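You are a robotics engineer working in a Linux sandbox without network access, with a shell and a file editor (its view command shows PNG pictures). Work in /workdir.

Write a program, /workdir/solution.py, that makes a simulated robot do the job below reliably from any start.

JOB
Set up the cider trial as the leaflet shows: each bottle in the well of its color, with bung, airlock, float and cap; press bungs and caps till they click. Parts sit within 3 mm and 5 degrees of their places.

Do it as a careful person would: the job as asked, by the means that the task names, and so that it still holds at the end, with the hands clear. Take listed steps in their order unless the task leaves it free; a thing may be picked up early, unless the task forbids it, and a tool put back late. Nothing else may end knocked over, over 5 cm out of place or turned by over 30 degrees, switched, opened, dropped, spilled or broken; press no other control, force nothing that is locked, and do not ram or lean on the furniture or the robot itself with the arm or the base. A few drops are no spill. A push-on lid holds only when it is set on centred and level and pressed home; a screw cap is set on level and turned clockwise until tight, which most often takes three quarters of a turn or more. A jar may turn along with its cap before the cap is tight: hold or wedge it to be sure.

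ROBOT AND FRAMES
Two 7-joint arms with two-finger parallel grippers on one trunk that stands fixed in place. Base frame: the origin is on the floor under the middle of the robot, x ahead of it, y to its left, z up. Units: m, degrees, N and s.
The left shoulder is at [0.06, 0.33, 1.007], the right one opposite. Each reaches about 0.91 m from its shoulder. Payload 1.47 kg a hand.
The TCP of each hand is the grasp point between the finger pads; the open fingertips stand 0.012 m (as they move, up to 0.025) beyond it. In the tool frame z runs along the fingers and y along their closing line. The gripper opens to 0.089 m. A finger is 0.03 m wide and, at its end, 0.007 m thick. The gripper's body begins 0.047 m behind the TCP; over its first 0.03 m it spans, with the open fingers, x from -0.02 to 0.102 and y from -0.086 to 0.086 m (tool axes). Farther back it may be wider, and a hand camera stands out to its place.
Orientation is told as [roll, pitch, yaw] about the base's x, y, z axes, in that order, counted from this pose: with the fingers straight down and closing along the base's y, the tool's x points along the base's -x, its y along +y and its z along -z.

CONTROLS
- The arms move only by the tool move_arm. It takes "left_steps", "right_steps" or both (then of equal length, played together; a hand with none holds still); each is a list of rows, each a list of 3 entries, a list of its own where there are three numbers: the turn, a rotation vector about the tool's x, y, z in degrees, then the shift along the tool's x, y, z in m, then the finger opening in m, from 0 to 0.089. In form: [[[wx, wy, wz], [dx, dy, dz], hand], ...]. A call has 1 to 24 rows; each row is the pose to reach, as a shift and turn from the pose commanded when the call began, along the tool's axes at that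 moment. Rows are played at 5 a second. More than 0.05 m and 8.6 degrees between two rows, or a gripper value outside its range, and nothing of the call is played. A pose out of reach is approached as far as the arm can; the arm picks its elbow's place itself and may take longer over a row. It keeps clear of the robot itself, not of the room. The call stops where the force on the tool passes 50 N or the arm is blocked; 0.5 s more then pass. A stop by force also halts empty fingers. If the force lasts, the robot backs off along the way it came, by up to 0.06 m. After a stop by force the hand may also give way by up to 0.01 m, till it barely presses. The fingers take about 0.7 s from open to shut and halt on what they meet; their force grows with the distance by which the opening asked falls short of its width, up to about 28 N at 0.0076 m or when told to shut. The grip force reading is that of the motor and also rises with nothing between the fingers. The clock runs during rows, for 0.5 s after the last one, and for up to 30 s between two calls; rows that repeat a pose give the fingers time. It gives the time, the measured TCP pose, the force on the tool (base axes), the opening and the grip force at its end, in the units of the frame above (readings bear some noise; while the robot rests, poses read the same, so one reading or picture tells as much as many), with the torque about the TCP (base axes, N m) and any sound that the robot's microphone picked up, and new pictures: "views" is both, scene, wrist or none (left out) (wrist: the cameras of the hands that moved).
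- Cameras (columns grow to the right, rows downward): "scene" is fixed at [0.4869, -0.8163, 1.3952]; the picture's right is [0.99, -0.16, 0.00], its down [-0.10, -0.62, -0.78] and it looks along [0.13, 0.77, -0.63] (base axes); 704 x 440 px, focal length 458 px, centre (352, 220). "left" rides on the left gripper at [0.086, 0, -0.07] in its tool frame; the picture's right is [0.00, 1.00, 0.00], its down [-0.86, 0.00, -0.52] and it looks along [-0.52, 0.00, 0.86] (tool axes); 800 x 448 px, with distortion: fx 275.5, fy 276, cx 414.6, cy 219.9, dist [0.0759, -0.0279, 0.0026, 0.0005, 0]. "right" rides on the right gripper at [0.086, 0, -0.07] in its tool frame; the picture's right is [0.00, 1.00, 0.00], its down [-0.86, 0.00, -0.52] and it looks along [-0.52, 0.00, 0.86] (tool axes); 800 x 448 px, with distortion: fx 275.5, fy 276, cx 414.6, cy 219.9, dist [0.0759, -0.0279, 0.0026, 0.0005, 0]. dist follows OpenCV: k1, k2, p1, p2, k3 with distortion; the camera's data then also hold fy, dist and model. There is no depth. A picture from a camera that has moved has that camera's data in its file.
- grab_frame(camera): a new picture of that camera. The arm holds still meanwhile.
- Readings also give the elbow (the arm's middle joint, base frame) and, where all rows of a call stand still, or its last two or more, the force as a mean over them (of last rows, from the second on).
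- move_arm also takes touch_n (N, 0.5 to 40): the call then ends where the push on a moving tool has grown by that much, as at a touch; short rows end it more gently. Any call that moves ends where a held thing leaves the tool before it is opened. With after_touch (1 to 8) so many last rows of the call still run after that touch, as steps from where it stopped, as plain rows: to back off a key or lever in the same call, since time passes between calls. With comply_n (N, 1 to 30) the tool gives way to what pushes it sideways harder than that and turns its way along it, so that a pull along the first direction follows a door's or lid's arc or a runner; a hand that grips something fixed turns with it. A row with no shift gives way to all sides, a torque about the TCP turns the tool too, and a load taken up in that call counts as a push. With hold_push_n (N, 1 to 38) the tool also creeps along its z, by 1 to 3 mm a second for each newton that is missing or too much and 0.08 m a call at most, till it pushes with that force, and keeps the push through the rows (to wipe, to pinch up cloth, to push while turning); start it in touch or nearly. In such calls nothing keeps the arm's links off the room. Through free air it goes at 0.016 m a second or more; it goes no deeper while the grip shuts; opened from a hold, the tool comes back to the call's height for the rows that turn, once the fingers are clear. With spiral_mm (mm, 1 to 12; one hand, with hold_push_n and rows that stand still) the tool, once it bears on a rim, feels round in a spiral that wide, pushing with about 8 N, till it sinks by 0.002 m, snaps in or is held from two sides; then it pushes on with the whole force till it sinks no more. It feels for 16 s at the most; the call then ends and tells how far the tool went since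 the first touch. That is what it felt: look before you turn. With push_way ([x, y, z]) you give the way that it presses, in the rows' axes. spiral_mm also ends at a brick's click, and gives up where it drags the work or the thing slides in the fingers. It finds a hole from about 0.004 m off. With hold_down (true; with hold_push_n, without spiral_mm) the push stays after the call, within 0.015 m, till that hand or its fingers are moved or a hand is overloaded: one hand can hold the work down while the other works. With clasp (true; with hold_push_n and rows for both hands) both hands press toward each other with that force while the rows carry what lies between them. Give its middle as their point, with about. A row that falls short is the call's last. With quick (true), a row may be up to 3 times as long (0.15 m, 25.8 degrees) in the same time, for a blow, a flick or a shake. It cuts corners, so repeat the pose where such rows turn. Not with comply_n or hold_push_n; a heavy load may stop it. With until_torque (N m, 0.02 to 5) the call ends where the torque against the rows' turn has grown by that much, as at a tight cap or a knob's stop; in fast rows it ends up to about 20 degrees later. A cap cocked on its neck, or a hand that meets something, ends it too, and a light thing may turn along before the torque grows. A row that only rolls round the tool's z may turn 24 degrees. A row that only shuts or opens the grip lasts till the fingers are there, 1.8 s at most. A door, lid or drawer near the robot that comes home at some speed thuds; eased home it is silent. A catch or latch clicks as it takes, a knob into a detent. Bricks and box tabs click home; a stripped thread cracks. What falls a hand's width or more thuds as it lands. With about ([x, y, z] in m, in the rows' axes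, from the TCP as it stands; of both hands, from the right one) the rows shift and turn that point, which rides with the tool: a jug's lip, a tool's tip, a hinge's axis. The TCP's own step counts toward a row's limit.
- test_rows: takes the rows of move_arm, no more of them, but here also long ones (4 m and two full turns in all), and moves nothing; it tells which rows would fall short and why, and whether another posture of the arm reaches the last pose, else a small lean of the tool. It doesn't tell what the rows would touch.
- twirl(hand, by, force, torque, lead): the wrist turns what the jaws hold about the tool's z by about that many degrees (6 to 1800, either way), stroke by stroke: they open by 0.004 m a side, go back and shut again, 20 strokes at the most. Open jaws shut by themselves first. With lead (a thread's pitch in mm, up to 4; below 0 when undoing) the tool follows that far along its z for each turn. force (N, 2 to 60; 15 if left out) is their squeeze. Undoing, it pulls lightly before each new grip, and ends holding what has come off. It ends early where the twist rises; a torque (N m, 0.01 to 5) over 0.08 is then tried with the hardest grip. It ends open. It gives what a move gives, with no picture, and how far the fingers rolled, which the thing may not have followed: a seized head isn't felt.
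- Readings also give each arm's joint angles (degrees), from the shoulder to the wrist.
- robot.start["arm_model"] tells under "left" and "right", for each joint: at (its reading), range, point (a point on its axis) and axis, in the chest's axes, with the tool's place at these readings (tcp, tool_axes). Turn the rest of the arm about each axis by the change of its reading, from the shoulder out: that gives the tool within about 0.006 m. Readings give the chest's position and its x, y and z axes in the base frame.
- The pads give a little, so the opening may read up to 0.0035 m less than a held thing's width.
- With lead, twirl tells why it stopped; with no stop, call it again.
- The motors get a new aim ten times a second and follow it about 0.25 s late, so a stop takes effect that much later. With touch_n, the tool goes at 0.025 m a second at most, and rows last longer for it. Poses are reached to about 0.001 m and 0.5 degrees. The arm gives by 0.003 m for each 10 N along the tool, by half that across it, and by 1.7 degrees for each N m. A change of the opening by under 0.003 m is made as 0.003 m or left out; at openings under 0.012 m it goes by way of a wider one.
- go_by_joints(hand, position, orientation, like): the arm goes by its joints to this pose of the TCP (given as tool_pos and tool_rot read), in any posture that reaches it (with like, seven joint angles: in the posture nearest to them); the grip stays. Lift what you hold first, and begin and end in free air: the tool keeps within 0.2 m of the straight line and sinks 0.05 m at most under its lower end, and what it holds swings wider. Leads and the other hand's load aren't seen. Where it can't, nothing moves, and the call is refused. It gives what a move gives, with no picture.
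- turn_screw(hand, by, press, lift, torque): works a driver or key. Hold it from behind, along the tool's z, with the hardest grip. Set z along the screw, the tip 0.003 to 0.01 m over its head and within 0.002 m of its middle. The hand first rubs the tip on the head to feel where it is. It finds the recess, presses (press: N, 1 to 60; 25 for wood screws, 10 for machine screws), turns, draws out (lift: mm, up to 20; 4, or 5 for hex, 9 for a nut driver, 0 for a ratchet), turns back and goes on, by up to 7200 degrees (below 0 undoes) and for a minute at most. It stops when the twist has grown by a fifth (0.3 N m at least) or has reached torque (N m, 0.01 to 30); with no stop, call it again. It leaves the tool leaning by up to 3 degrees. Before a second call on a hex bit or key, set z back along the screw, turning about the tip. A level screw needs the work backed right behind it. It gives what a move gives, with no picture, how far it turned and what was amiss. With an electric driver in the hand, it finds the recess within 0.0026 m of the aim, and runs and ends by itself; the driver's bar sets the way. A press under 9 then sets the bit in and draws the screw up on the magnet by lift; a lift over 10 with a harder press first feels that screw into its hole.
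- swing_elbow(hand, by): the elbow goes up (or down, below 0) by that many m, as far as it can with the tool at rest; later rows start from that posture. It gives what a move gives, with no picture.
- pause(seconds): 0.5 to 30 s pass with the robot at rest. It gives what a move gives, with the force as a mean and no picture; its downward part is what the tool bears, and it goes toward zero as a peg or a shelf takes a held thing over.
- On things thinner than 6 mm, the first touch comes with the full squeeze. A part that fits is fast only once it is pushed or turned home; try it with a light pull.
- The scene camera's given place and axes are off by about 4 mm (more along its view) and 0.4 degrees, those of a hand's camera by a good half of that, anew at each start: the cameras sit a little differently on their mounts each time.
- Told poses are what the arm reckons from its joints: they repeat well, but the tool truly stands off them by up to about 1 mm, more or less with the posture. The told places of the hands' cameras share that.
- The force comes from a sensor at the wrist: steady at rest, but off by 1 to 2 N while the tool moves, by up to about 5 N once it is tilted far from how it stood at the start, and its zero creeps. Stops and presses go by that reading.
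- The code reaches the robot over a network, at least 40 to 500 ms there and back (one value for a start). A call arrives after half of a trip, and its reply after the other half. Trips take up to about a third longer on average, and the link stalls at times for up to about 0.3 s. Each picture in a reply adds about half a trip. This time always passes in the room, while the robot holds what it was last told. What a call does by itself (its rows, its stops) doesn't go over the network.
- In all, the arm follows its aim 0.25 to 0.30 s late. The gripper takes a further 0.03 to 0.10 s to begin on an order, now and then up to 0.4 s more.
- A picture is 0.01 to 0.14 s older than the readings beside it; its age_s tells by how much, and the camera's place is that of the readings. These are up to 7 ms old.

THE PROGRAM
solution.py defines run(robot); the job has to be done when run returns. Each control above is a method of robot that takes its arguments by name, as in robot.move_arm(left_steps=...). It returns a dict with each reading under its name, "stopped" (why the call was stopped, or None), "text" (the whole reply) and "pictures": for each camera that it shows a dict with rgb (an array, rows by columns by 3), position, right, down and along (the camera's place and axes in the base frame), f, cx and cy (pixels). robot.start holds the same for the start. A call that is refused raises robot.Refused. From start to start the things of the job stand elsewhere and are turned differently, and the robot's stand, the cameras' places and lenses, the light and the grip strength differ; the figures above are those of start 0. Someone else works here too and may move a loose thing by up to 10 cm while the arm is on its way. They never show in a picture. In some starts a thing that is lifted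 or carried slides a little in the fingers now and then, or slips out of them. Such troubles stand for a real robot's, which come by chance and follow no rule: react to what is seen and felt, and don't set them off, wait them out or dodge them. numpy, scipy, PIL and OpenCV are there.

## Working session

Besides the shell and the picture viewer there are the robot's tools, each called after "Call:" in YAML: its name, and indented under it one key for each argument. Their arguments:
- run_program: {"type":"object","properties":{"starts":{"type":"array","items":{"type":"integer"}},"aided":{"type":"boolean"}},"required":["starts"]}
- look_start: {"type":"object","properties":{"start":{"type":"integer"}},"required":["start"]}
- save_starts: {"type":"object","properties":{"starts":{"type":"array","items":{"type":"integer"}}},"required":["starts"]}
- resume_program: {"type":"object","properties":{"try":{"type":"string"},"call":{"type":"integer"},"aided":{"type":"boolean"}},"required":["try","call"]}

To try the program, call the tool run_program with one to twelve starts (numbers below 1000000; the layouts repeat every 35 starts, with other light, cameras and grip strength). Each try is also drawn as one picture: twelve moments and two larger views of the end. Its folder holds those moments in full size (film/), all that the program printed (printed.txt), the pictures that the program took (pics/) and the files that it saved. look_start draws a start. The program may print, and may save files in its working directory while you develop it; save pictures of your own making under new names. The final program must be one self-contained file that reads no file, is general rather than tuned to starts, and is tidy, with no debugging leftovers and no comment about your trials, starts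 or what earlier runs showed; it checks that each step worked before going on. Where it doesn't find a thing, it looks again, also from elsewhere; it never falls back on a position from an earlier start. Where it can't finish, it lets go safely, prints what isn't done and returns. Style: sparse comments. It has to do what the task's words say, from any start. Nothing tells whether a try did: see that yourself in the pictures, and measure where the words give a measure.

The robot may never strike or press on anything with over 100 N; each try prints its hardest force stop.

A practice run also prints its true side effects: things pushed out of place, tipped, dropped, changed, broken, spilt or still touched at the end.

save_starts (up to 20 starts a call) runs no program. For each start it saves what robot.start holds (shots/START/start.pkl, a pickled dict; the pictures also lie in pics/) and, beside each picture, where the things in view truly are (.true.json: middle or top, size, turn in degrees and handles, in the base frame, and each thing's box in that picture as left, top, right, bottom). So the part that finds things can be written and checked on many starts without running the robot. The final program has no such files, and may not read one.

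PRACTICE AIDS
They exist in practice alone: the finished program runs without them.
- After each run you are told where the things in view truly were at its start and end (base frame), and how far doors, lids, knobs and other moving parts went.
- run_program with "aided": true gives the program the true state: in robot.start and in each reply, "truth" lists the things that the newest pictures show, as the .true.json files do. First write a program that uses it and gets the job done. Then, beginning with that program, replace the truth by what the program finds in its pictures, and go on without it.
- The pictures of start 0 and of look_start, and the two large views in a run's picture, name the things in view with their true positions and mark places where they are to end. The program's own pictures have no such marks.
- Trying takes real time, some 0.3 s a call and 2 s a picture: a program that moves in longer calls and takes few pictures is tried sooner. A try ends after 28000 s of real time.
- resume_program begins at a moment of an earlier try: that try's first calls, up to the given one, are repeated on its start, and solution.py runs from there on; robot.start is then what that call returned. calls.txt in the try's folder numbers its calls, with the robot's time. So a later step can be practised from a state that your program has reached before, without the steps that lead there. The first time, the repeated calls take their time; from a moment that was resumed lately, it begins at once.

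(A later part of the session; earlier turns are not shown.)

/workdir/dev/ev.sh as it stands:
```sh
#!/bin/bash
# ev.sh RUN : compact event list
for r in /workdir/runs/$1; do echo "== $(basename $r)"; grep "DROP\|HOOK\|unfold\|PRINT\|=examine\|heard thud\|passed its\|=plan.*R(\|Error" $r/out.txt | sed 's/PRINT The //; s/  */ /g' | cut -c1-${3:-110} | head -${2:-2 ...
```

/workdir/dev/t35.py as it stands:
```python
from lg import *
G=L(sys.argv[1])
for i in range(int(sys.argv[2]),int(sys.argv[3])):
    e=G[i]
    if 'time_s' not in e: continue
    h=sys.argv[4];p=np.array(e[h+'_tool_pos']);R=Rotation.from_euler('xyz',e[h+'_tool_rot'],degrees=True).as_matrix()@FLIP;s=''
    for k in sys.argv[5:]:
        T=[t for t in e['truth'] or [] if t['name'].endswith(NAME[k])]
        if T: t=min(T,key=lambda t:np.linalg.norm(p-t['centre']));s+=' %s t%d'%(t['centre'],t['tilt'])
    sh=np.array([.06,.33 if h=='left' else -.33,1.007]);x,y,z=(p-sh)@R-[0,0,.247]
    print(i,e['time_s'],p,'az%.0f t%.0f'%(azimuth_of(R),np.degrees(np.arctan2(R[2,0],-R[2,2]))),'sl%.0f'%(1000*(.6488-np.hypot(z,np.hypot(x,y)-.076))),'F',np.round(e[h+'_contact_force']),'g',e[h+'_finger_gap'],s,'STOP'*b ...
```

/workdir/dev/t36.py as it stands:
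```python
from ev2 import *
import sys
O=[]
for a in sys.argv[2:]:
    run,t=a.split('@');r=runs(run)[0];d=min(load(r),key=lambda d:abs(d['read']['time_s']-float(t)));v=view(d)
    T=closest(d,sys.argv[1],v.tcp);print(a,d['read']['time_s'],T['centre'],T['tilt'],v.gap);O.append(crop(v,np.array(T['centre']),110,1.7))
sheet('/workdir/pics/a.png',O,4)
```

```bash
cd /workdir; cp dev/v2.py dev/v2_026.py; cp dev/v3.py dev/v3_026.py; cp dev/m2.py dev/m2_026.py; dev/ev.sh '026*' 45 105 | grep -v "unfold\|: dropped"
```

```text
== 026_start36
 242.2 DROP bung [0.703 0.202 0.806]
 261.4 =examine (bung[0.7209 0.1407 0.7623][ 0.65 -0.67 0.37] 0.956) cpu 6s
 261.4 =plan (left G(-46,30,w36) ([0.627 0.261 0.749] R(-7,33)))
 454.8 DROP airlock [ 0.672 -0.187 0.963]
 456.2 heard thud
 474.8 =examine (airlock[ 0.5621 -0.1878 0.7578][-1. -0.02 0.01] 0.978) cpu 8s
 474.8 =plan (right G(1,30,w33) ([ 0.609 -0.066 0.741] R(47,30)))
== 026_start37
 314.0 bung: it is not where it was.
 334.5 =examine (bung[0.7211 0.3112 0.7757] 0.995) cpu 6s
== 026_start38
 785.6 cap: it slipped out of the fingers.
 805.4 =examine (cap[ 0.7301 -0.3689 0.7601] 0.945)
== 026_start39
 172.3 DROP bung [0.621 0.138 0.805]
 191.9 =examine (bung[0.6241 0.1369 0.7679] 0.957) cpu 6s
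 498.4 float: it cannot be set in as it is held.
 655.0 cap: the arm did not get through.
== 026_start40
 280.2 DROP bung [0.674 0.111 0.806]
 302.8 =examine (bung[0.6747 0.1114 0.768 ] 0.995) cpu 6s
 427.9 stopped stopped in row 3 (left hand): the force on the tool passed its limit at 50 N (the readings
 536.3 DROP airlock [ 0.698 -0.206 0.961]
 538.1 heard thud
 582.0 =examine (airlock[0.8257 0.2484 0.8207] 0.000) cpu 8s
 611.8 =examine (airlock[ 0.6792 -0.6641 0.7581][-0.7 -0.61 -0.38] 0.033) cpu 8s
 656.5 =examine (airlock[0.7193 0.0493 0.7544][-0.98 0.18 -0.04] 0.599) cpu 7s
 656.5 airlock: no hand can get at it.
 694.7 =examine (airlock[ 0.7006 -0.2 0.8077][0.2 0.91 0.35] 0.234) cpu 8s
 714.4 =examine (airlock[ 0.7554 -0.209 0.7653][ 0.94 -0.07 -0.33] 0.545) cpu 7s
 752.1 =examine (airlock[0.8737 0.2233 0.8016][ 0.1 -0.91 0.41] 0.457) cpu 7s
 789.9 =examine (airlock[ 0.6999 -0.2045 0.8544] 0.988) cpu 7s
== 026_start41
 265.4 DROP bung [0.697 0.122 0.82 ]
 286.9 =examine (bung[0.6982 0.1219 0.7677] 0.973) cpu 6s
 783.6 DROP cap [ 0.744 -0.342 0.803]
 803.9 =examine (cap[ 0.7446 -0.3437 0.7596] 1.000)
== 026_start42
 173.3 DROP bung [0.609 0.123 0.804]
 191.6 =examine (bung[0.6273 0.145 0.7604][0.46 0.8 0.39] 0.887) cpu 6s
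 191.6 =plan (right G(60,30,w36) ([0.573 0.138 0.739] R(42,32)))
 313.5 DROP bung [0.681 0.163 0.804]
 331.9 =examine (bung[0.679 0.1634 0.7676][-0.33 0. 0.94] 0.794) cpu 6s
 556.2 heard thud, thud
 583.7 =examine (bung[0.6724 0.0894 0.7609][-0.87 -0.24 0.42] 0.765) cpu 6s
 583.7 =plan (right G(16,30,w36) ([0.603 0.024 0.739] R(33,30)))
 934.9 bung: its seat is not as it was.
 957.6 bung: its seat is not as it was.
 981.0 bung: its seat is not as it was.
1004.4 bung: its seat is not as it was.
1031.0 DROP airlock [ 0.582 -0.315 0.864]
1050.7 =examine (airlock[ 0.5864 -0.3147 0.8295] 1.000) cpu 7s
1102.2 DROP airlock [ 0.644 -0.224 0.863]
1121.9 =examine (airlock[ 0.5239 -0.2205 0.7576][-1. 0.03 0.01] 0.947) cpu 8s
1121.9 =plan (right G(358,30,w33) ([ 0.579 -0.066 0.739] R(27,30)))
1223.4 float: it is not where it was.
1239.2 =examine (float[ 0.6308 -0.4134 0.789 ] 0.891) cpu 3s
1372.0 DROP cap [ 0.665 -0.381 0.8 ]
1389.0 =examine (cap[ 0.6656 -0.382 0.7592] 0.980)
== 026_start66
 333.7 DROP bung [0.717 0.134 0.805]
 356.0 =examine (bung[0.7178 0.133 0.7675] 0.960) cpu 6s
 367.2 bung: it is not where it was.
 388.0 =examine (bung[0.6481 0.1091 0.7614][0.86 0.29 0.41] 0.911) cpu 6s
 448.6 stopped stopped in row 3 (left hand): the force on the tool passed its limit at 50 N (the readings
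```

```bash
cd /workdir; awk '$1>330 && $1<1010' runs/026_start42/out.txt | grep -v "=identify\|>plan\|>recover\|>mount" | sed 's/  */ /g; s/stopped stopped in row.*/STOP/; s/site\[.*//' | cut -c1-100 | awk '{k=$2; if (k=="=measure" && p=="=measure") {n++; if (n%6) next} else n=0; print; p=k}' | head -120
```

```text
 331.9 =examine (bung[0.679 0.1634 0.7676][-0.33 0. 0.94] 0.794) cpu 6s
 331.9 =plan (left G(-15,30,w36) None)
 331.9 >pick #167 left bung[0.679 0.1634 0.7676][-0.33 0. 0.94] G(-15,30,w36)
 340.4 =measure (bung[0.6796 0.1635 0.767 ][-0.33 0.01 0.95] 1.000)
 346.4 =pick True
 346.4 >insert #174 left bung[0.6795 0.1632 0.7657][-0.3 -0.03 0.95] 
 351.6 =find_held (bung[ 0.6705 -0.0345 0.93 ] 0.927)
 351.6 =measure (bottle[ 0.7182 -0.0646 0.8826] 1.000)
 361.6 STOP
 365.4 =find_held (bung[ 0.6708 -0.0364 0.9314] 0.969)
 365.4 =measure (bottle[ 0.7184 -0.0647 0.8827] 1.000)
 372.5 STOP
 376.1 =find_held (bung[ 0.6709 -0.0364 0.9311] 0.928)
 376.1 =measure (bottle[ 0.7181 -0.0648 0.8827] 1.000)
 385.9 STOP
 385.9 release at [ 0.7198 -0.065 0.9225] F [0.7 0.8 0.2] part z 0.9054
 388.7 >seated #194 bung[ 0.7181 -0.0648 0.8947] 
 392.0 =measure (bung[ 0.7236 -0.0681 0.9002] 0.773)
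 392.0 =seated False cpu 8s
 392.0 =plan (right G(22,35,w36) None)
 392.0 >pick #198 right bung[ 0.7267 -0.0701 0.9017][ 0.45 -0.27 0.85] G(22,35,w36)
 415.1 =measure (bung[ 0.726 -0.0695 0.9018][ 0.44 -0.27 0.85] 0.943)
 421.7 =pick True
 421.7 >insert #208 right bung[ 0.7262 -0.0692 0.9014][ 0.46 -0.26 0.85] 
 424.9 =find_held (bung[ 0.6676 -0.0855 0.9315] 0.960)
 424.9 =measure (bottle[ 0.7175 -0.0643 0.8828] 1.000)
 432.0 STOP
 432.0 release at [ 0.7144 -0.0657 0.9187] F [-0.6 0.4 -5. ] part z 0.9021
 436.4 >seated #215 bung[ 0.7175 -0.0643 0.8948] 
 439.7 =measure (bung[ 0.7178 -0.064 0.9016] 0.955)
 439.7 =seated True
 439.7 >press #219 bung[ 0.7178 -0.064 0.9016] 
 454.9 heard snap
 457.1 =press True
 457.1 =plan (left G(-4,30,w36) None)
 457.1 >pick #232 left bung[0.7727 0.2764 0.7752] G(-4,30,w36)
 470.7 =measure (bung[0.7737 0.2757 0.7762] 1.000)
 476.1 =pick True
 476.1 >insert #242 left bung[0.7739 0.2759 0.7761] 
 484.3 =find_held (bung[0.708 0.0317 0.9282] 0.914)
 484.3 =measure (bottle[0.7582 0.009 0.8826] 1.000)
 492.1 STOP
 492.1 release at [0.7572 0.0093 0.9241] F [0.4 0.5 1.1] part z 0.9030
 494.9 >seated #249 bung[0.7582 0.009 0.8946] 
 498.2 =measure (bung[0.7579 0.009 0.9075] 0.950)
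 498.2 =seated False cpu 8s
 498.2 =plan (left G(-25,30,w36) None)
 498.2 >pick #253 left bung[0.7579 0.009 0.9077] G(-25,30,w36)
 507.5 =measure (bung[0.7587 0.0094 0.909 ] 1.000)
 513.1 =pick True
 513.1 >insert #260 left bung[0.7587 0.0092 0.9086] 
 515.7 =find_held (bung[0.7077 0.0323 0.9288] 0.904)
 515.7 =measure (bottle[0.7583 0.0093 0.8827] 0.976)
 524.1 STOP
 524.1 release at [0.7579 0.0094 0.9247] F [0.2 0.5 0.8] part z 0.9040
 526.9 >seated #267 bung[0.7583 0.0093 0.8947] 
 530.2 =measure (bung[0.7573 0.0098 0.9082] 0.841)
 530.2 =seated False cpu 8s
 530.2 =plan (left G(-25,30,w36) None)
 530.2 >pick #271 left bung[0.7573 0.0098 0.9083] G(-25,30,w36)
 539.3 =measure (bung[0.7584 0.0104 0.9094] 0.904)
 544.9 =pick True
 544.9 >insert #278 left bung[0.7581 0.0099 0.9076] 
 547.5 =find_held (bung[0.7074 0.0323 0.9287] 0.940)
 547.5 =measure (bottle[0.7582 0.009 0.8828] 1.000)
 554.8 STOP
 554.8 release at [0.758 0.0093 0.9239] F [-0.8 1.2 1. ] part z 0.9037
 556.2 heard thud, thud
 557.6 >seated #284 bung[0.7582 0.009 0.8948] 
 560.9 =measure (bung[0.7557 0.0023 0.9031] 0.532)
 560.9 =seated False cpu 8s
 560.9 >search #288 bung[0.7582 0.009 0.8948]
 573.3 >examine #292 bung[0.6732 0.0913 0.7606][-0.89 -0.23 0.39]
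 583.7 =examine (bung[0.6724 0.0894 0.7609][-0.87 -0.24 0.42] 0.765) cpu 6s
 583.7 =plan (right G(16,30,w36) ([0.603 0.024 0.739] R(33,30)))
 583.7 >pick #298 right bung[0.6724 0.0894 0.7609][-0.87 -0.24 0.42] G(16,30,w36)
 607.8 =measure (bung[0.6713 0.0903 0.7605][-0.89 -0.23 0.4 ] 0.958)
 614.5 =pick True
 614.5 >put_down #308 right bung[0.6717 0.0905 0.7601][-0.87 -0.23 0.43] [0.603 0.024 0.739] R(33,30
 620.3 STOP
 620.3 release at [0.601 0.0226 0.7726] F [-1. 0.1 0.1] part z 0.7608
 623.7 =plan (left G(-147,-25,w36) None)
 623.7 >pick #312 left bung[0.5984 0.021 0.7605][-0.76 -0.5 0.42] G(-147,-25,w36)
 640.1 =measure (bung[0.5995 0.0206 0.76 ][-0.77 -0.5 0.4 ] 0.986)
 654.6 =pick True
 654.6 >insert #324 left bung[0.6007 0.0202 0.7599][-0.73 -0.52 0.45] 
 662.8 =find_held (bung[0.7088 0.033 0.9295] 0.794)
 662.8 =measure (bottle[0.7581 0.0088 0.8828] 1.000)
 671.4 STOP
 671.4 release at [0.7536 0.0109 0.9217] F [0.1 0.8 1. ] part z 0.9035
 674.2 >seated #332 bung[0.7581 0.0088 0.8948] 
 677.7 =measure (bung[0.7576 0.0092 0.9076] 0.961)
 677.7 =seated False cpu 7s
 677.7 =plan (left G(-25,30,w36) None)
 677.7 >pick #336 left bung[0.7576 0.0092 0.9078] G(-25,30,w36)
 686.9 =measure (bung[0.7583 0.0095 0.909 ] 0.973)
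 692.5 =pick True
 692.5 >insert #343 left bung[0.7583 0.0093 0.9078] 
 695.1 =find_held (bung[0.708 0.0314 0.9292] 0.935)
 695.1 =measure (bottle[0.7582 0.0092 0.8828] 1.000)
 702.5 STOP
 702.5 release at [0.7584 0.0094 0.9238] F [-0.4 1. 1.5] part z 0.9035
 705.3 >seated #349 bung[0.7582 0.0092 0.8948] 
 708.6 =measure (bung[0.7575 0.0093 0.9075] 0.933)
 708.6 =seated False cpu 8s
 708.6 =plan (left G(-25,30,w36) None)
 708.6 >pick #353 left bung[0.7575 0.0092 0.9078] G(-25,30,w36)
 717.9 =measure (bung[0.7586 0.0097 0.9089] 0.863)
 723.5 =pick True
 723.5 >insert #360 left bung[0.7582 0.0095 0.9079] 
 726.1 =find_held (bung[0.7076 0.0328 0.9285] 0.954)
 726.1 =measure (bottle[0.7587 0.0094 0.8829] 1.000)
 733.5 release at [0.758 0.0091 0.9245] F [-3. 2.5 10.2] part z 0.9035
 736.9 >seated #366 bung[0.7587 0.0094 0.8949] 
 740.2 =measure (bung[0.7574 0.0097 0.9069] 0.801)
 740.2 =seated False cpu 7s
 740.2 =plan (left G(-25,30,w36) None)
 740.2 >pick #370 left bung[0.7571 0.0098 0.9074] G(-25,30,w36)
 749.2 =measure (bung[0.7577 0.0098 0.9079] 0.875)
 754.9 =pick True
```

```bash
cd /workdir/dev; python t35.py 026_start42 166 177 left bung | cut -c1-130; python t36.py bung 026_start42@326 026_start42@329 026_start42@331.9 026_start42@340.4 026_start42@344.6 026_start42@351.6 026_start42@365.4 026_start42@424.9; awk '$1>335 && $1<350' ../runs/026_start42/out.txt | sed 's/  */ /g' | cut -c1-100
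```

```text
167 340.4 [0.6456 0.1736 0.84  ] az-15 t30 sl232 F [0. 1. 0.] g 0.0887  [0.681, 0.164, 0.754] t0  
169 342.5 [0.6731 0.1634 0.8083] az-14 t48 sl238 F [-0.  1.  0.] g 0.0576  [0.681, 0.164, 0.754] t0  
171 344.7 [0.6737 0.1637 0.7813] az-14 t48 sl230 F [0. 1. 0.] g 0.0576  [0.681, 0.164, 0.754] t0  
173 346.4 [0.6741 0.1635 0.7819] az-14 t47 sl230 F [-0.  1.  0.] g 0.0295  [0.682, 0.165, 0.754] t1  
174 351.6 [ 0.6688 -0.0341  0.9477] az-31 t31 sl121 F [-0.  1. -0.] g 0.0295  [0.668, -0.034, 0.919] t17  
176 356.1 [ 0.7171 -0.0642  0.9329] az-31 t31 sl68 F [-0.  1. -0.] g 0.0356  [0.716, -0.064, 0.904] t17  
026_start42@326 325.9 [0.681, 0.164, 0.754] 0 0.0887
026_start42@329 328.6 [0.773, 0.276, 0.762] 0 0.0887
026_start42@331.9 331.9 [0.681, 0.164, 0.754] 0 0.0887
026_start42@340.4 340.4 [0.681, 0.164, 0.754] 0 0.0887
026_start42@344.6 344.7 [0.681, 0.164, 0.754] 0 0.0576
026_start42@351.6 351.6 [0.668, -0.034, 0.919] 17 0.0295
026_start42@365.4 365.4 [0.668, -0.035, 0.92] 17 0.0356
026_start42@424.9 424.9 [0.668, -0.086, 0.918] 1 0.0364
 340.4 =measure (bung[0.6796 0.1635 0.767 ][-0.33 0.01 0.95] 1.000)
 340.4 =measure (bung[0.6795 0.1635 0.7652][-0.32 0.01 0.95] 1.000)
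 342.5 =measure (bung[0.6793 0.1634 0.7654][-0.32 -0. 0.95] 1.000)
 342.5 =measure (bung[0.6795 0.1634 0.7652][-0.31 -0.01 0.95] 1.000)
 344.7 =measure (bung[0.6792 0.163 0.7659][-0.3 -0.01 0.95] 0.925)
 344.7 =measure (bung[0.6795 0.1632 0.7657][-0.3 -0.03 0.95] 0.985)
 346.4 =pick True
 346.4 >insert #174 left bung[0.6795 0.1632 0.7657][-0.3 -0.03 0.95] site[ 0.718 -0.064]
```

View /workdir/pics/a.png

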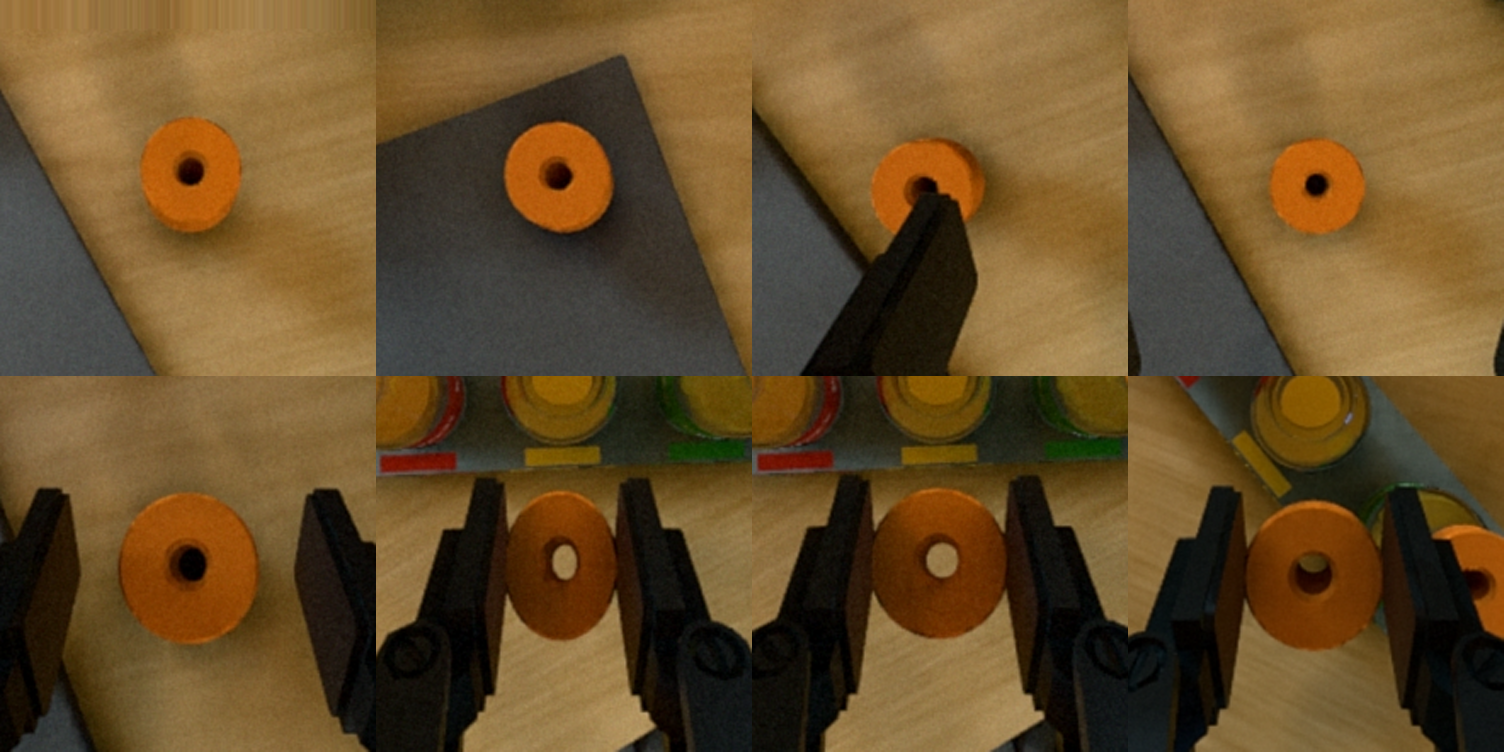

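```bash
cd /workdir/dev; ls; wc -l v2.py v3.py m2.py; cat build.sh; cat ed.py
```

```text
aid1.py
base0.py
base1.py
build.sh
cal.pkl
cal.py
cal2.py
cal3.py
cam.py
col.py
core.py
data.py
ed.py
ev.py
ev.sh
ev2.py
fin.py
hook_drop.py
hook_nat.py
kin.py
lg.py
m1.py
m2.py
m2_026.py
m2_c2.py
m2_old.py
mont.py
proto.py
recal.py
rz.py
show.py
slips.py
sol_aided.py
t1.py
t10.py
t11.py
t12.py
t13.py
t14.py
t15.py
t16.py
t17.py
t18.py
t19.py
t2.py
t20.py
t21.py
t22.py
t23.py
t24.py
t25.py
t26.py
t27.py
t28.py
t29.py
t3.py
t30.py
t31.py
t32.py
t33.py
t34.py
t35.py
t36.py
t37.py
t38.py
t39.py
t4.py
t5.py
t6.py
t6b.py
t7.py
t8.py
t9.py
v1.py
v2.py
v2_026.py
v2_c2.py
v2_old.py
v3.py
v3_026.py
v3_c2.py
v3_old.py
why.py
wrap.py
  540 v2.py
   74 v3.py
  863 m2.py
 1477 total
#!/bin/bash
# build.sh [dev [hook.py]] -> /workdir/solution.py
cd /workdir/dev
cat v2.py v3.py m2.py > core.py
if [ "$1" = dev ]; then cat core.py wrap.py $2 > ../solution.py; else cp core.py ../solution.py; fi
python -m pyflakes ../solution.py 2>/dev/null; python -c "import ast;ast.parse(open('/workdir/solution.py').read())"
class Ed:
    def __init__(s,f): s.f='/workdir/dev/'+f;s.s=open(s.f).read()
    def rep(s,a,b):
        assert s.s.count(a)==1,(s.s.count(a),a)
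        s.s=s.s.replace(a,b)
    def between(s,a,b,new):
        i=s.s.index(a);j=s.s.index(b,i) if b else len(s.s)
        s.s=s.s[:i]+new+s.s[j:]
    def __enter__(s): return s
    def __exit__(s,t,*a):
        if t is None: open(s.f,'w').write(s.s)
```

```bash
cd /workdir/dev; cat v2.py
```

```text
import contextlib
import itertools

import cv2
import numpy as np
from scipy.spatial.transform import Rotation

UP = np.array([0.0, 0.0, 1.0])
FLIP = np.diag([-1.0, 1.0, -1.0])
BLUR = 0.3


def unit(v):
    return v / np.linalg.norm(v, axis=-1, keepdims=True)


def turn(vector):
    return Rotation.from_rotvec(vector).as_matrix()


def heading(azimuth):
    return np.array([np.cos(np.radians(azimuth)), np.sin(np.radians(azimuth)), 0.0])


def bearing(vector):
    return np.degrees(np.arctan2(vector[1], vector[0]))


def wrap(degrees):
    return (degrees + 180) % 360 - 180


def angle(a, b):
    return np.degrees(np.arccos(np.clip(a @ b, -1, 1)))


def apart(a, b):
    return np.linalg.norm((a - b)[..., :2], axis=-1)


def lean(axis):
    """The shortest turn that takes the vertical to this axis."""
    return turn(unit(np.cross(UP, axis) + [1e-9, 0, 0]) * np.radians(angle(UP, axis)))


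def aim(azimuth, tilt):
    """Tool axes with the fingers leaning toward the azimuth and the camera on that side."""
    out, t = heading(azimuth), np.radians(tilt)
    z = out * np.sin(t) - UP * np.cos(t)
    x = out * np.cos(t) + UP * np.sin(t)
    return np.column_stack([x, np.cross(z, x), z])


def fingertip(gap):
    return 0.055 * np.cos(np.arcsin((gap / 2 - 0.009) / 0.055)) - 0.030


def box(xs, ys, zs):
    return np.array(list(itertools.product(xs, ys, zs)))


def sample(image, uv):
    flat = np.float32(uv).reshape(-1, 2)
    rows = len(flat) // 1024 + 1
    grid = np.resize(flat, (rows, 1024, 2))
    out = cv2.remap(image, grid, None, cv2.INTER_LINEAR, borderMode=cv2.BORDER_REPLICATE)
    return out.reshape(rows * 1024, -1)[:len(flat)].reshape(uv.shape[:-1] + image.shape[2:])


class View:
    """A hand camera's picture, with the camera's pose corrected for its mount."""

    def __init__(self, picture, tcp, tool, gap, mount, gains):
        self.lens = picture
        self.tcp, self.tool, self.gap = tcp, tool, gap
        self.told = np.array([picture["right"], picture["down"], picture["along"]], float)
        self.place(mount)
        self.rgb = cv2.GaussianBlur(np.float32(picture["rgb"]), (0, 0), 0.7) * np.float32(gains)
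        self.cache = {}
        self.open = np.zeros(self.rgb.shape[:2], np.float32)
        self.open[3:-40, 3:-3] = 1
        tip, inner = fingertip(gap), gap / 2 - 0.0005
        for side, (outer, near, far) in itertools.product((-1, 1), FINGER_PARTS):
            self.hide(tcp + box([-0.017, 0.017], [side * inner, side * (inner + outer)], [tip - near, tip - far]) @ tool.T)

    def place(self, mount):
        self.eye = np.array(self.lens["position"]) + mount[:3] @ self.told
        self.axes = turn(mount[3:]) @ self.told

    def project(self, points):
        q = (points - self.eye) @ self.axes.T
        depth = np.maximum(q[..., 2], 0.01)
        x, y = np.clip(q[..., 0] / depth, -1.7, 1.7), np.clip(q[..., 1] / depth, -1.2, 1.2)
        k1, k2, p1, p2, k3 = self.lens["dist"]
        r = x * x + y * y
        g = 1 + r * (k1 + r * (k2 + r * k3))
        u = x * g + 2 * p1 * x * y + p2 * (r + 2 * x * x)
        v = y * g + 2 * p2 * x * y + p1 * (r + 2 * y * y)
        return np.stack([self.lens["f"] * u + self.lens["cx"], self.lens["fy"] * v + self.lens["cy"]], -1) - 0.5

    def hide(self, points):
        """Leaves the convex body with these corners out of the picture."""
        cv2.fillConvexPoly(self.open, cv2.convexHull(np.int32(self.project(points).round())), 0)

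    def inside(self, uv):
        return sample(self.open, uv) > 0.9

    def shows(self, what):
        """How much each pixel looks like the named thing, from 0 to 1."""
        if what not in self.cache:
            red, green, blue = np.moveaxis(np.log(self.rgb + 6), 2, 0)
            self.cache[what] = np.float32(LOOKS[what](red - green, blue - green, self.rgb.max(2)))
        return self.cache[what]

    def edges(self, mix):
        """The picture as one mix of its colours, or all three where mix is None."""
        if mix not in self.cache:
            root = np.sqrt(self.rgb + 10) / 6
            self.cache[mix] = root if mix is None else root @ np.float32(mix)
        return self.cache[mix]


def ramp(value, low, high):
    return np.clip((value - low) / (high - low), 0, 1)


LOOKS = {
    "finger": lambda r, b, v: ramp(v, 170, 30),
    "bung": lambda r, b, v: ramp(r, 0.3, 0.55) * ramp(r, 1.6, 1.25) * ramp(b, -0.5, -0.9) * ramp(v, 50, 100),
    "cap": lambda r, b, v: ramp(b - r, 0.4, 1.1) * ramp(b, 0.1, 0.35),
    "float": lambda r, b, v: ramp(np.hypot(r, b), 0.35, 0.15) * ramp(v, 100, 180),
    "airlock": lambda r, b, v: ramp(b - r, -0.45, -0.05) * ramp(b - r, 0.8, 0.5) * ramp(v, 80, 125),
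    "bottle": lambda r, b, v: ramp(np.maximum(-b, np.abs(r)), 0.7, 1.1) * ramp(b, 0.2, 0.0),
    "wood": lambda r, b, v: ramp(np.hypot(r - 0.22, b + 0.42), 0.27, 0.17) * ramp(v, 70, 100),
    "block": lambda r, b, v: ramp(np.hypot(r + 0.05, b), 0.35, 0.18) * ramp(v, 70, 105),
}
FINGER_PARTS = ((0.009, -0.001, 0.018), (0.012, 0.012, 0.04), (0.04, 0.04, 0.07))


def rings(*circles):
    """Points on circles about the z axis, each given by its radius and its depth below the top."""
    a = np.linspace(0, 2 * np.pi, 48, endpoint=False)
    return np.concatenate([np.c_[r * np.cos(a), r * np.sin(a), -depth + 0 * a] for r, depth in circles])


def outline(pieces, locate, solid):
    """Model points along the outlines of convex pieces, with their outward normals in the picture."""
    found, hulls = [], []
    for points in pieces:
        uv = locate(points)
        order = cv2.convexHull(np.float32(uv), returnPoints=False).ravel()
        order = np.r_[order, order[0]]
        steps = np.diff(uv[order], axis=0)
        along = np.r_[0, np.cumsum(np.linalg.norm(steps, axis=1))]
        at = np.linspace(0, along[-1], int(np.clip(along[-1] / 2.5, 24, 160)), endpoint=False)
        normals = unit(steps[:, ::-1] * [1, -1] + 1e-12)
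        hulls.append((uv[order[:-1]], normals))
        found.append((np.stack([np.interp(at, along, c) for c in points[order].T], 1),
                      normals[np.searchsorted(along[1:-1], at, "right")]))
    for i, j in itertools.permutations(range(len(pieces) * abs(solid)), 2):
        corners, normals = hulls[j]
        clear = ((locate(found[i][0])[:, None] - corners) * normals).sum(2).max(1) * solid > 0
        found[i] = (found[i][0][clear], found[i][1][clear])
    return np.concatenate([f[0] for f in found]), np.concatenate([f[1] for f in found])


def edge_profiles(image, uv, normals, reach):
    """Edge strength across an outline: a fall outward in a plain image, any change in a colour one."""
    offsets = np.arange(-reach - 1, reach + 1.1, 0.5)
    across = uv[:, None] + offsets[:, None] * normals[:, None]
    side = (normals[:, ::-1] * [1, -1])[:, None]
    values = sum(sample(image, across + k * side) for k in (-1, 0, 1)) / 3
    fall = values[:, :-4] - values[:, 4:]
    return np.linalg.norm(fall, axis=2) if fall.ndim == 3 else np.maximum(fall, 0)


def fit(sights, x, spread, search=0.0):
    """Moves a model onto the edges in several pictures.

    A sight is (image, trace, locate): trace(x) gives outline points and normals, locate(x, points) their
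    pixels. The first two parameters are also searched that far. Returns x and the share of outline on an edge.
    """
    start, x, spread = np.array(x, float), np.array(x, float), np.array(spread, float)
    swell = np.zeros(len(sights))
    for width in ([None] if search else []) + [2.5, 1.5, 1.0, 1.0]:
        slopes, parts = [], []
        for k, (image, trace, locate) in enumerate(sights):
            points, normals = trace(x)
            if len(points):
                uv = locate(x, points)
                moved = [locate(x + step, points) - uv for step in np.diag(spread) * 0.01]
                slopes.append(np.c_[np.einsum("knd,nd->nk", moved, normals) * 100,
                                    np.tile(np.eye(len(sights))[k] * BLUR, (len(uv), 1))])
                parts.append((image, uv + normals * swell[k] * BLUR, normals))
        if sum(map(len, slopes)) < 20:
            return x, 0.0
        slopes = np.concatenate(slopes)
        reach = 2 * width if width else np.ceil(search * np.abs(slopes[:, :2] / spread[:2]).sum(1).max()) + 1
        strength = np.concatenate([edge_profiles(*part, reach) for part in parts])
        rows, offsets = np.arange(len(strength)), np.arange(-reach, reach + 0.1, 0.5)
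        if width is None:
            grid = np.linspace(-search, search, int(np.clip(1.5 * reach, 9, 45)))
            shifts = np.array(list(itertools.product(grid, grid)))
            columns = np.rint(2 * (reach + (shifts / spread[:2]) @ slopes[:, :2].T)).astype(int)
            votes = cv2.blur(np.minimum(strength, 0.3), (5, 1))[rows, columns].mean(1)
            x[:2] += shifts[votes.argmax()]
            start = x.copy()
            continue
        peak = (strength * np.exp(-0.5 * (offsets / (1.5 * width)) ** 2))[:, 1:-1].argmax(1) + 1
        before, best, after = (strength[rows, peak + k] for k in (-1, 0, 1))
        bend = np.maximum(2 * best - before - after, 1e-6)
        miss = offsets[peak] + np.clip((after - before) / bend / 4, -0.5, 0.5)
        pull = np.r_[(start - x) / spread, -swell]
        step = np.zeros(len(pull))
        for _ in range(4):
            weighted = slopes.T * ramp(best, 0.03, 0.2) / (1 + ((miss - slopes @ step) / (0.7 * width)) ** 2) ** 2
            step = np.linalg.solve(weighted @ slopes + np.eye(len(pull)), weighted @ miss + pull)
        x += step[:len(x)] * spread
        swell += step[len(x):]
    return x, float(np.mean(ramp(best, 0.03, 0.1) * (np.abs(miss - slopes @ step) < 1.0)))


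def finger_sight(view):
    tip, inner = fingertip(view.gap), view.gap / 2
    edges = (([-0.010, inner, tip - 0.0022], [0.010, inner, tip - 0.0022], [0, -1, 1]),
             ([-0.014, inner, tip - 0.007], [-0.014, inner, tip - 0.028], [-1, -1, 0]),
             ([0.015, inner + 0.003, tip - 0.0017], [0.015, inner + 0.006, tip - 0.0017], [0, 0, 1]),
             ([0.015, inner + 0.0079, tip - 0.003], [0.015, inner + 0.0079, tip - 0.010], [0, 1, 0]))

    def locate(mount, points):
        view.place(mount)
        return view.project(view.tcp + points @ view.tool.T)

    def trace(mount):
        points, normals = [], []
        for side, (a, b, outward) in itertools.product((-1, 1), edges):
            line = np.linspace(a, b, 10) * [1, side, 1]
            ends = locate(mount, np.array([line[0], line[-1], line[0] + np.array(outward) * [0.001, 0.001 * side, 0.001]]))
            normal = unit((ends[1] - ends[0])[::-1] * [1, -1])
            points.append(line)
            normals.append([normal * np.sign(normal @ (ends[2] - ends[0]))] * len(line))
        return np.concatenate(points), np.concatenate(normals)

    return view.shows("finger"), trace, locate


def calibrate(views):
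    """The camera's offset from its told place, from where it sees the open fingers."""
    sights = [finger_sight(view) for view in views]
    spread = [0.003, 0.003, 0.005, 0.0015, 0.0015, 0.003]
    return max((fit(sights, [0, 0, depth, 0, 0, 0], spread, 0.007) for depth in (-0.008, 0, 0.008)), key=lambda f: f[1])


def part_sight(view, image, pieces, solid, pose):
    def locate(x, points):
        origin, axes = pose(x)
        return view.project(origin + points @ axes.T)

    def trace(x):
        points, normals = outline(pieces, lambda p: locate(x, p), solid)
        uv = locate(x, points)
        seen = view.inside(uv - 2 * normals) & view.inside(uv + 2 * normals)
        return points[seen], normals[seen]

    return image, trace, locate


class Kind:
    """A kind of part. Its shape is given in convex pieces, each as (radius, depth below the top) pairs.

    grip is how far the fingers reach down it, sink how far it goes into its seat and slope the angle of its
    axis when it lies. A sight names a mix of colours, the pieces whose edges show in it, and whether these
    hide each other (1), are seen through each other (-1) or neither (0).
    """

    def __init__(self, name, grip, sink, slope, shape, close, far=None, held=None, fallen=None, seated=None):
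        self.name, self.grip, self.sink, self.slope = name, grip, sink, slope
        self.width, self.height = 2 * shape[0][0][0], shape[-1][-1][1]
        self.shape = [rings(*piece) for piece in shape]
        self.close, self.far, self.held, self.fallen, self.seated = (
            [(mix, [rings(*piece) for piece in pieces or shape], solid) for mix, pieces, solid in sights or close]
            for sights in (close, far, held, fallen, seated))


MOUTH = ((1, 0.5, 0), [[(0.0121, 0.002)], [(0.0121, 0.021)]], -1)
GLASS = (None, [[(0.017, 0), (0.017, 0.008)], [(0.025, 0.04), (0.029, 0.058), (0.029, 0.103)]], 1)
BOTTLE = Kind("bottle", 0.022, 0.026, 0,
              [[(0.017, 0), (0.017, 0.04)], [(0.025, 0.04), (0.029, 0.058), (0.029, 0.135)]],
              close=[MOUTH], far=[(None, [[(0.025, 0.043), (0.029, 0.062), (0.029, 0.103)]], 0)],
              held=[MOUTH, GLASS], fallen=[MOUTH, GLASS])
BUNG = Kind("bung", 0.011, 0.016, 25, [[(0.018, 0), (0.018, 0.012)], [(0.0135, 0.012), (0.0104, 0.028)]],
            close=[((1, 0, -0.6), None, 1)])
CUP, RIM = [(0.0167, 0), (0.0167, 0.05)], [(0.0167, 0)]
AIRLOCK = Kind("airlock", 0.030, 0.024, 0, [[(0.0167, 0), (0.0167, 0.055)], [(0.0045, 0.055), (0.004, 0.079)]],
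               close=[((-0.2, 0, 1.5), [RIM], 0)],
               far=[((-0.5, 0, 1.5), [CUP], 0), ((-0.2, 0, 1.5), [RIM], 0)],
               held=[((-0.2, 0, 1.5), [CUP], 0), ((-0.2, 0, 1.5), [RIM, [(0.0162, 0.053)]], 0)],
               fallen=[(None, None, 1)])
FLOAT = Kind("float", 0.014, 0.052, 0, [[(0.0131, 0), (0.0131, 0.042)]],
             close=[(None, None, 1)], far=[((0.5, 0.5, 0.5), None, 0)],
             held=[(None, None, 1), (None, [[(0.0131, 0)]], 0)], seated=[(None, [[(0.012, 0)]], 0)])
CAP = Kind("cap", 0.0095, 0.008, 0, [[(0.0193, 0), (0.0193, 0.012)]], close=[((-1, 0, 1), None, 1)])
KINDS = [BOTTLE, BUNG, AIRLOCK, FLOAT, CAP]


class Part:
    """A part with the centre of its top face and the axis that points from its bottom to its top."""

    def __init__(self, kind, top, axis=UP):
        self.kind, self.top, self.axis, self.colour = kind, np.array(top), axis, np.zeros(2)

    @property
    def middle(self):
        return self.top - self.axis * self.kind.height / 2

    @property
    def body(self):
        """The middle of the piece by which the part is held."""
        return self.top + self.axis * self.kind.shape[0][-1, 2] / 2

    def flipped(self):
        return Part(self.kind, self.top - self.axis * self.kind.height, -self.axis)

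    def move(self, pose):
        self.top, self.axis = pose.top, pose.axis

    def pieces(self):
        return [self.top + piece @ lean(self.axis).T for piece in self.kind.shape]

    def points(self):
        return np.concatenate(self.pieces())

    def bottom(self):
        return self.points()[:, 2].min()

    def summit(self):
        return np.r_[self.middle[:2], self.points()[:, 2].max()]


def measure(part, views, sights, search=0.006, rise=0.003, swing=0.001):
    """The part's pose fitted to the pictures, and how well it fits. rise and swing tell how unsure it was."""
    axes = lean(part.axis)

    def pose(x):
        turned = axes @ turn([x[3], x[4], 0])
        return part.middle + x[:3] + turned[:, 2] * part.kind.height / 2, turned

    x, quality = fit([part_sight(view, view.edges(mix), pieces, solid, pose)
                      for view in views for mix, pieces, solid in sights],
                     np.zeros(5), [0.003, 0.003, rise, swing, swing], search)
    top, turned = pose(x)
    return Part(part.kind, top, turned[:, 2]), quality


def measure_held(part, view, pivot=0):
    """The same for a part between the fingers, where it can slide, pivot and be squashed."""
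    kind, across = part.kind, view.tool[:, 1]
    axes = np.column_stack([np.cross(across, part.axis), across, part.axis])
    squash = min(view.gap / kind.width - 1, 0) if kind is BUNG else 0.0

    def pose(x):
        turned = axes @ turn([0, x[3], 0])
        top = part.top + axes @ x[[0, 2, 1]] + (turned[:, 2] - part.axis) * kind.grip * 0.7
        return top, turned * [1, 1 + x[4], 1]

    x, quality = fit([part_sight(view, view.edges(mix), pieces, solid, pose) for mix, pieces, solid in kind.held],
                     [0, 0, 0, np.radians(pivot), squash], [0.002, 0.001, 0.001, 0.03, 0.005 - squash / 8], 0.005)
    top, turned = pose(x)
    return Part(kind, top, turned[:, 2]), quality


def find_held(part, view):
    """The best of such fits from several pivots, with those nearer to the expected pose preferred."""
    pivots = (0, -4, 4, -8, 8, -12, 12, -18, 18, -26, 26, -36, 36, -50, 50)
    fits = [(pivot, measure_held(part, view, pivot)) for pivot in pivots]
    return max(fits, key=lambda f: f[1][1] - 0.05 * abs(f[0]) ** 0.4)[1]


STEP = 0.003


def grid(step):
    xs, ys = np.arange(0.45, 0.99, step), np.arange(-0.78, 0.78, step)
    return np.stack(np.meshgrid(xs, ys, [0.0], indexing="ij"), -1)[:, :, 0]


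GRID = grid(STEP)


def layer(view, what, z):
    """A picture's likeness to the named thing over the grid at height z, and which cells it shows."""
    uv = view.project(GRID + np.multiply.outer(z, UP))
    return sample(view.shows(what), uv), np.float32(view.inside(uv))


def disc(radius):
    r = np.arange(-np.ceil(radius / STEP), np.ceil(radius / STEP) + 1) * STEP
    return np.float32(ramp(np.hypot(r[:, None], r), radius + STEP / 2, radius - STEP / 2))


def peaks(score, cells, spacing, count):
    found = []
    while len(found) < count and score.max() > 0.15:
        best = cells[np.unravel_index(score.argmax(), score.shape)]
        found.append((float(score.max()), best))
        score = score * (apart(cells, best) > spacing)
    return found


def spots(views, what, radius, heights, count=10, possible=1):
    """Likely places of round things of a colour, best first, as (score, place)."""
    total, weight = 0, 0
    for view, z in itertools.product(views, heights):
        colour, seen = layer(view, what, z)
        (core, near), (wide, far) = ([cv2.filter2D(a, -1, disc(r)) for a in (colour * seen, seen)]
                                     for r in (radius, radius + 0.012))
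        share = (near / disc(radius).sum()) ** 2
        total = total + share * (core / (near + 1e-3) - 0.8 * (wide - core) / np.maximum(far - near, 1))
        weight = weight + share
    return peaks(possible * total / (weight + 0.3), GRID, 2 * radius, count)


def rims(views, radius, z, count=14):
    """Likely places of level circles of any colour, best first, as (score, place)."""
    cells, r = grid(STEP / 2), np.arange(-16, 17) * STEP / 2
    around = r[:, None] + 1j * r
    ring = np.exp(-0.5 * ((np.abs(around) - radius) / 0.0015) ** 2 + 2j * np.angle(around))
    ring /= np.abs(ring).sum()
    total, weight = 0, 0
    for view in views:
        uv = view.project(cells + z * UP)
        seen = np.float32(view.inside(uv))
        dx, dy = np.gradient(sample(view.edges((-0.2, 0, 1.5)), uv))
        scale = seen / (dx * dx + dy * dy + 0.02 ** 2)
        votes = cv2.filter2D((dx * dx - dy * dy) * scale, -1, ring.real) + cv2.filter2D(2 * dx * dy * scale, -1, ring.imag)
        share = cv2.filter2D(seen, -1, np.abs(ring)) * (0.3 / np.linalg.norm(cells + z * UP - view.eye, axis=2)) ** 4
        total, weight = total + votes * share, weight + share
    return peaks(total / (weight + 0.2), cells, 0.02, count)


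def find_standing(kind, views, floor, others):
    """Parts of a kind that stand upright on this floor, away from the others, likeliest first."""
    top, radius = floor + kind.height, kind.width / 2
    if kind is AIRLOCK:
        places = rims(views, 0.016, top)
    elif kind is BOTTLE:
        places = spots(views, "bottle", 0.025, floor + np.array([0.02, 0.05, 0.08]))
    else:
        places = spots(views, kind.name, radius - 0.001, floor + kind.height * np.array([0.5, 0.85]))
    found = []
    for score, place in places:
        part, quality = measure(Part(kind, place + top * UP), views, kind.far, 0.018 if kind is BOTTLE else 0.7 * radius)
        if quality > 0.3:
            found.append((quality * score ** 0.5, part))
    chosen = []
    for _, part in sorted(found, key=lambda f: -f[0]):
        if all(apart(part.top, other.top) > 0.03 for other in others + chosen):
            chosen.append(part)
    return chosen


BLOCK_SIZE = np.array([0.27, 0.09, 0.035])
WELLS = np.outer([-1, 0, 1], [0.085, 0, 0])
WELL_RADIUS = 0.0295


def block_pose(x):
    return x[:3], turn(x[3] * UP)


def block_corners(x, margin=0.0):
    origin, axes = block_pose(x)
    length, width = BLOCK_SIZE[:2] / 2 + margin
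    return origin + box([-length, length], [-width, width], [0, -BLOCK_SIZE[2]]) @ axes.T


def fit_block(views, x, search, spread):
    slab = box([-0.135, 0.135], [-0.045, 0.045], [0.0])
    mouths = [well + rings((WELL_RADIUS, 0)) for well in WELLS]
    return fit([part_sight(view, view.edges(mix), pieces, 0, block_pose)
                for view in views for mix, pieces in (((-0.6, -0.6, -0.6), mouths), (None, [slab]))], x, spread, search)


def find_block(views, z):
    layers = [layer(view, "block", z) for view in views]
    grey = sum(colour * seen for colour, seen in layers) / (sum(seen for _, seen in layers) + 0.01)
    r = np.arange(-54, 55) * STEP
    around = np.stack(np.meshgrid(r, r, [0.0], indexing="ij"), -1)[:, :, 0]
    guesses = []
    for yaw in np.radians(np.arange(0, 180, 3)):
        local = around @ turn(yaw * UP)
        beyond = (np.abs(local) - BLOCK_SIZE / 2)[..., :2].max(2)
        solid = (beyond < 0) & (np.linalg.norm(local[:, :, None] - WELLS, axis=3).min(2) > WELL_RADIUS)
        bare = ~solid & (beyond < 0.018)
        score = cv2.filter2D(grey, -1, np.float32(solid / solid.sum() - bare / bare.sum()))
        guesses.append((score.max(), [*GRID[np.unravel_index(score.argmax(), score.shape)][:2], z, yaw]))
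    guess = max(guesses, key=lambda g: g[0])[1]
    x, _ = fit_block(views, guess, 0.008, [0.004, 0.004, 0.006, 0.03])
    return fit_block(views, x, 0, [0.004, 0.004, 0.006, 0.03])


def tint(colours):
    """The hue that the more vivid of these colours share, as a vector whose length tells how vivid they are."""
    share = colours / (colours.max(1, keepdims=True) + 10)
    hues = share @ np.array([[1, 0], [-0.5, 0.866], [-0.5, -0.866]])
    vivid = np.linalg.norm(hues, axis=1)
    return np.median(hues[vivid >= np.median(vivid)], axis=0) if len(hues) else np.zeros(2)


def colours_at(view, points):
    uv = view.project(points)
    return sample(view.rgb, uv)[view.inside(uv)]


def well_tints(views, block):
    """The colour of the strip beside each well; the strips lie along one edge of the block."""
    origin, axes = block_pose(block)
    sides = []
    for side in (-0.039, 0.039):
        strip = box(np.linspace(-0.016, 0.016, 9), [side - 0.002, side + 0.002], [0.0])
        sides.append([tint(np.concatenate([colours_at(view, origin + (well + strip) @ axes.T) for view in views]))
                      for well in WELLS])
    return max(sides, key=lambda tints: np.linalg.norm(tints, axis=1).sum())


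def label_tint(views, top, others):
    """The colour of a bottle's label, from the pictures that show it from the side."""
    colours = [np.zeros((0, 3))]
    for view in views:
        toward = (view.eye - top)[:2]
        band = np.array([top + 0.029 * heading(bearing(toward) + a) - depth * UP
                         for a in range(-40, 41, 10) for depth in (0.075, 0.083, 0.091, 0.097)])
        rays = view.eye - band
        clear = np.full(len(band), np.linalg.norm(toward) > 0.4 * rays[0, 2])
        for other, z in itertools.product(others, np.arange(0, 0.1, 0.01)):
            passing = band + rays * (other[2] - z - band[:, 2:]) / rays[:, 2:]
            clear &= np.linalg.norm((passing - other)[:, :2], axis=1) > 0.032
        if clear.any():
            colours.append(colours_at(view, band[clear]))
    return tint(np.concatenate(colours))
```

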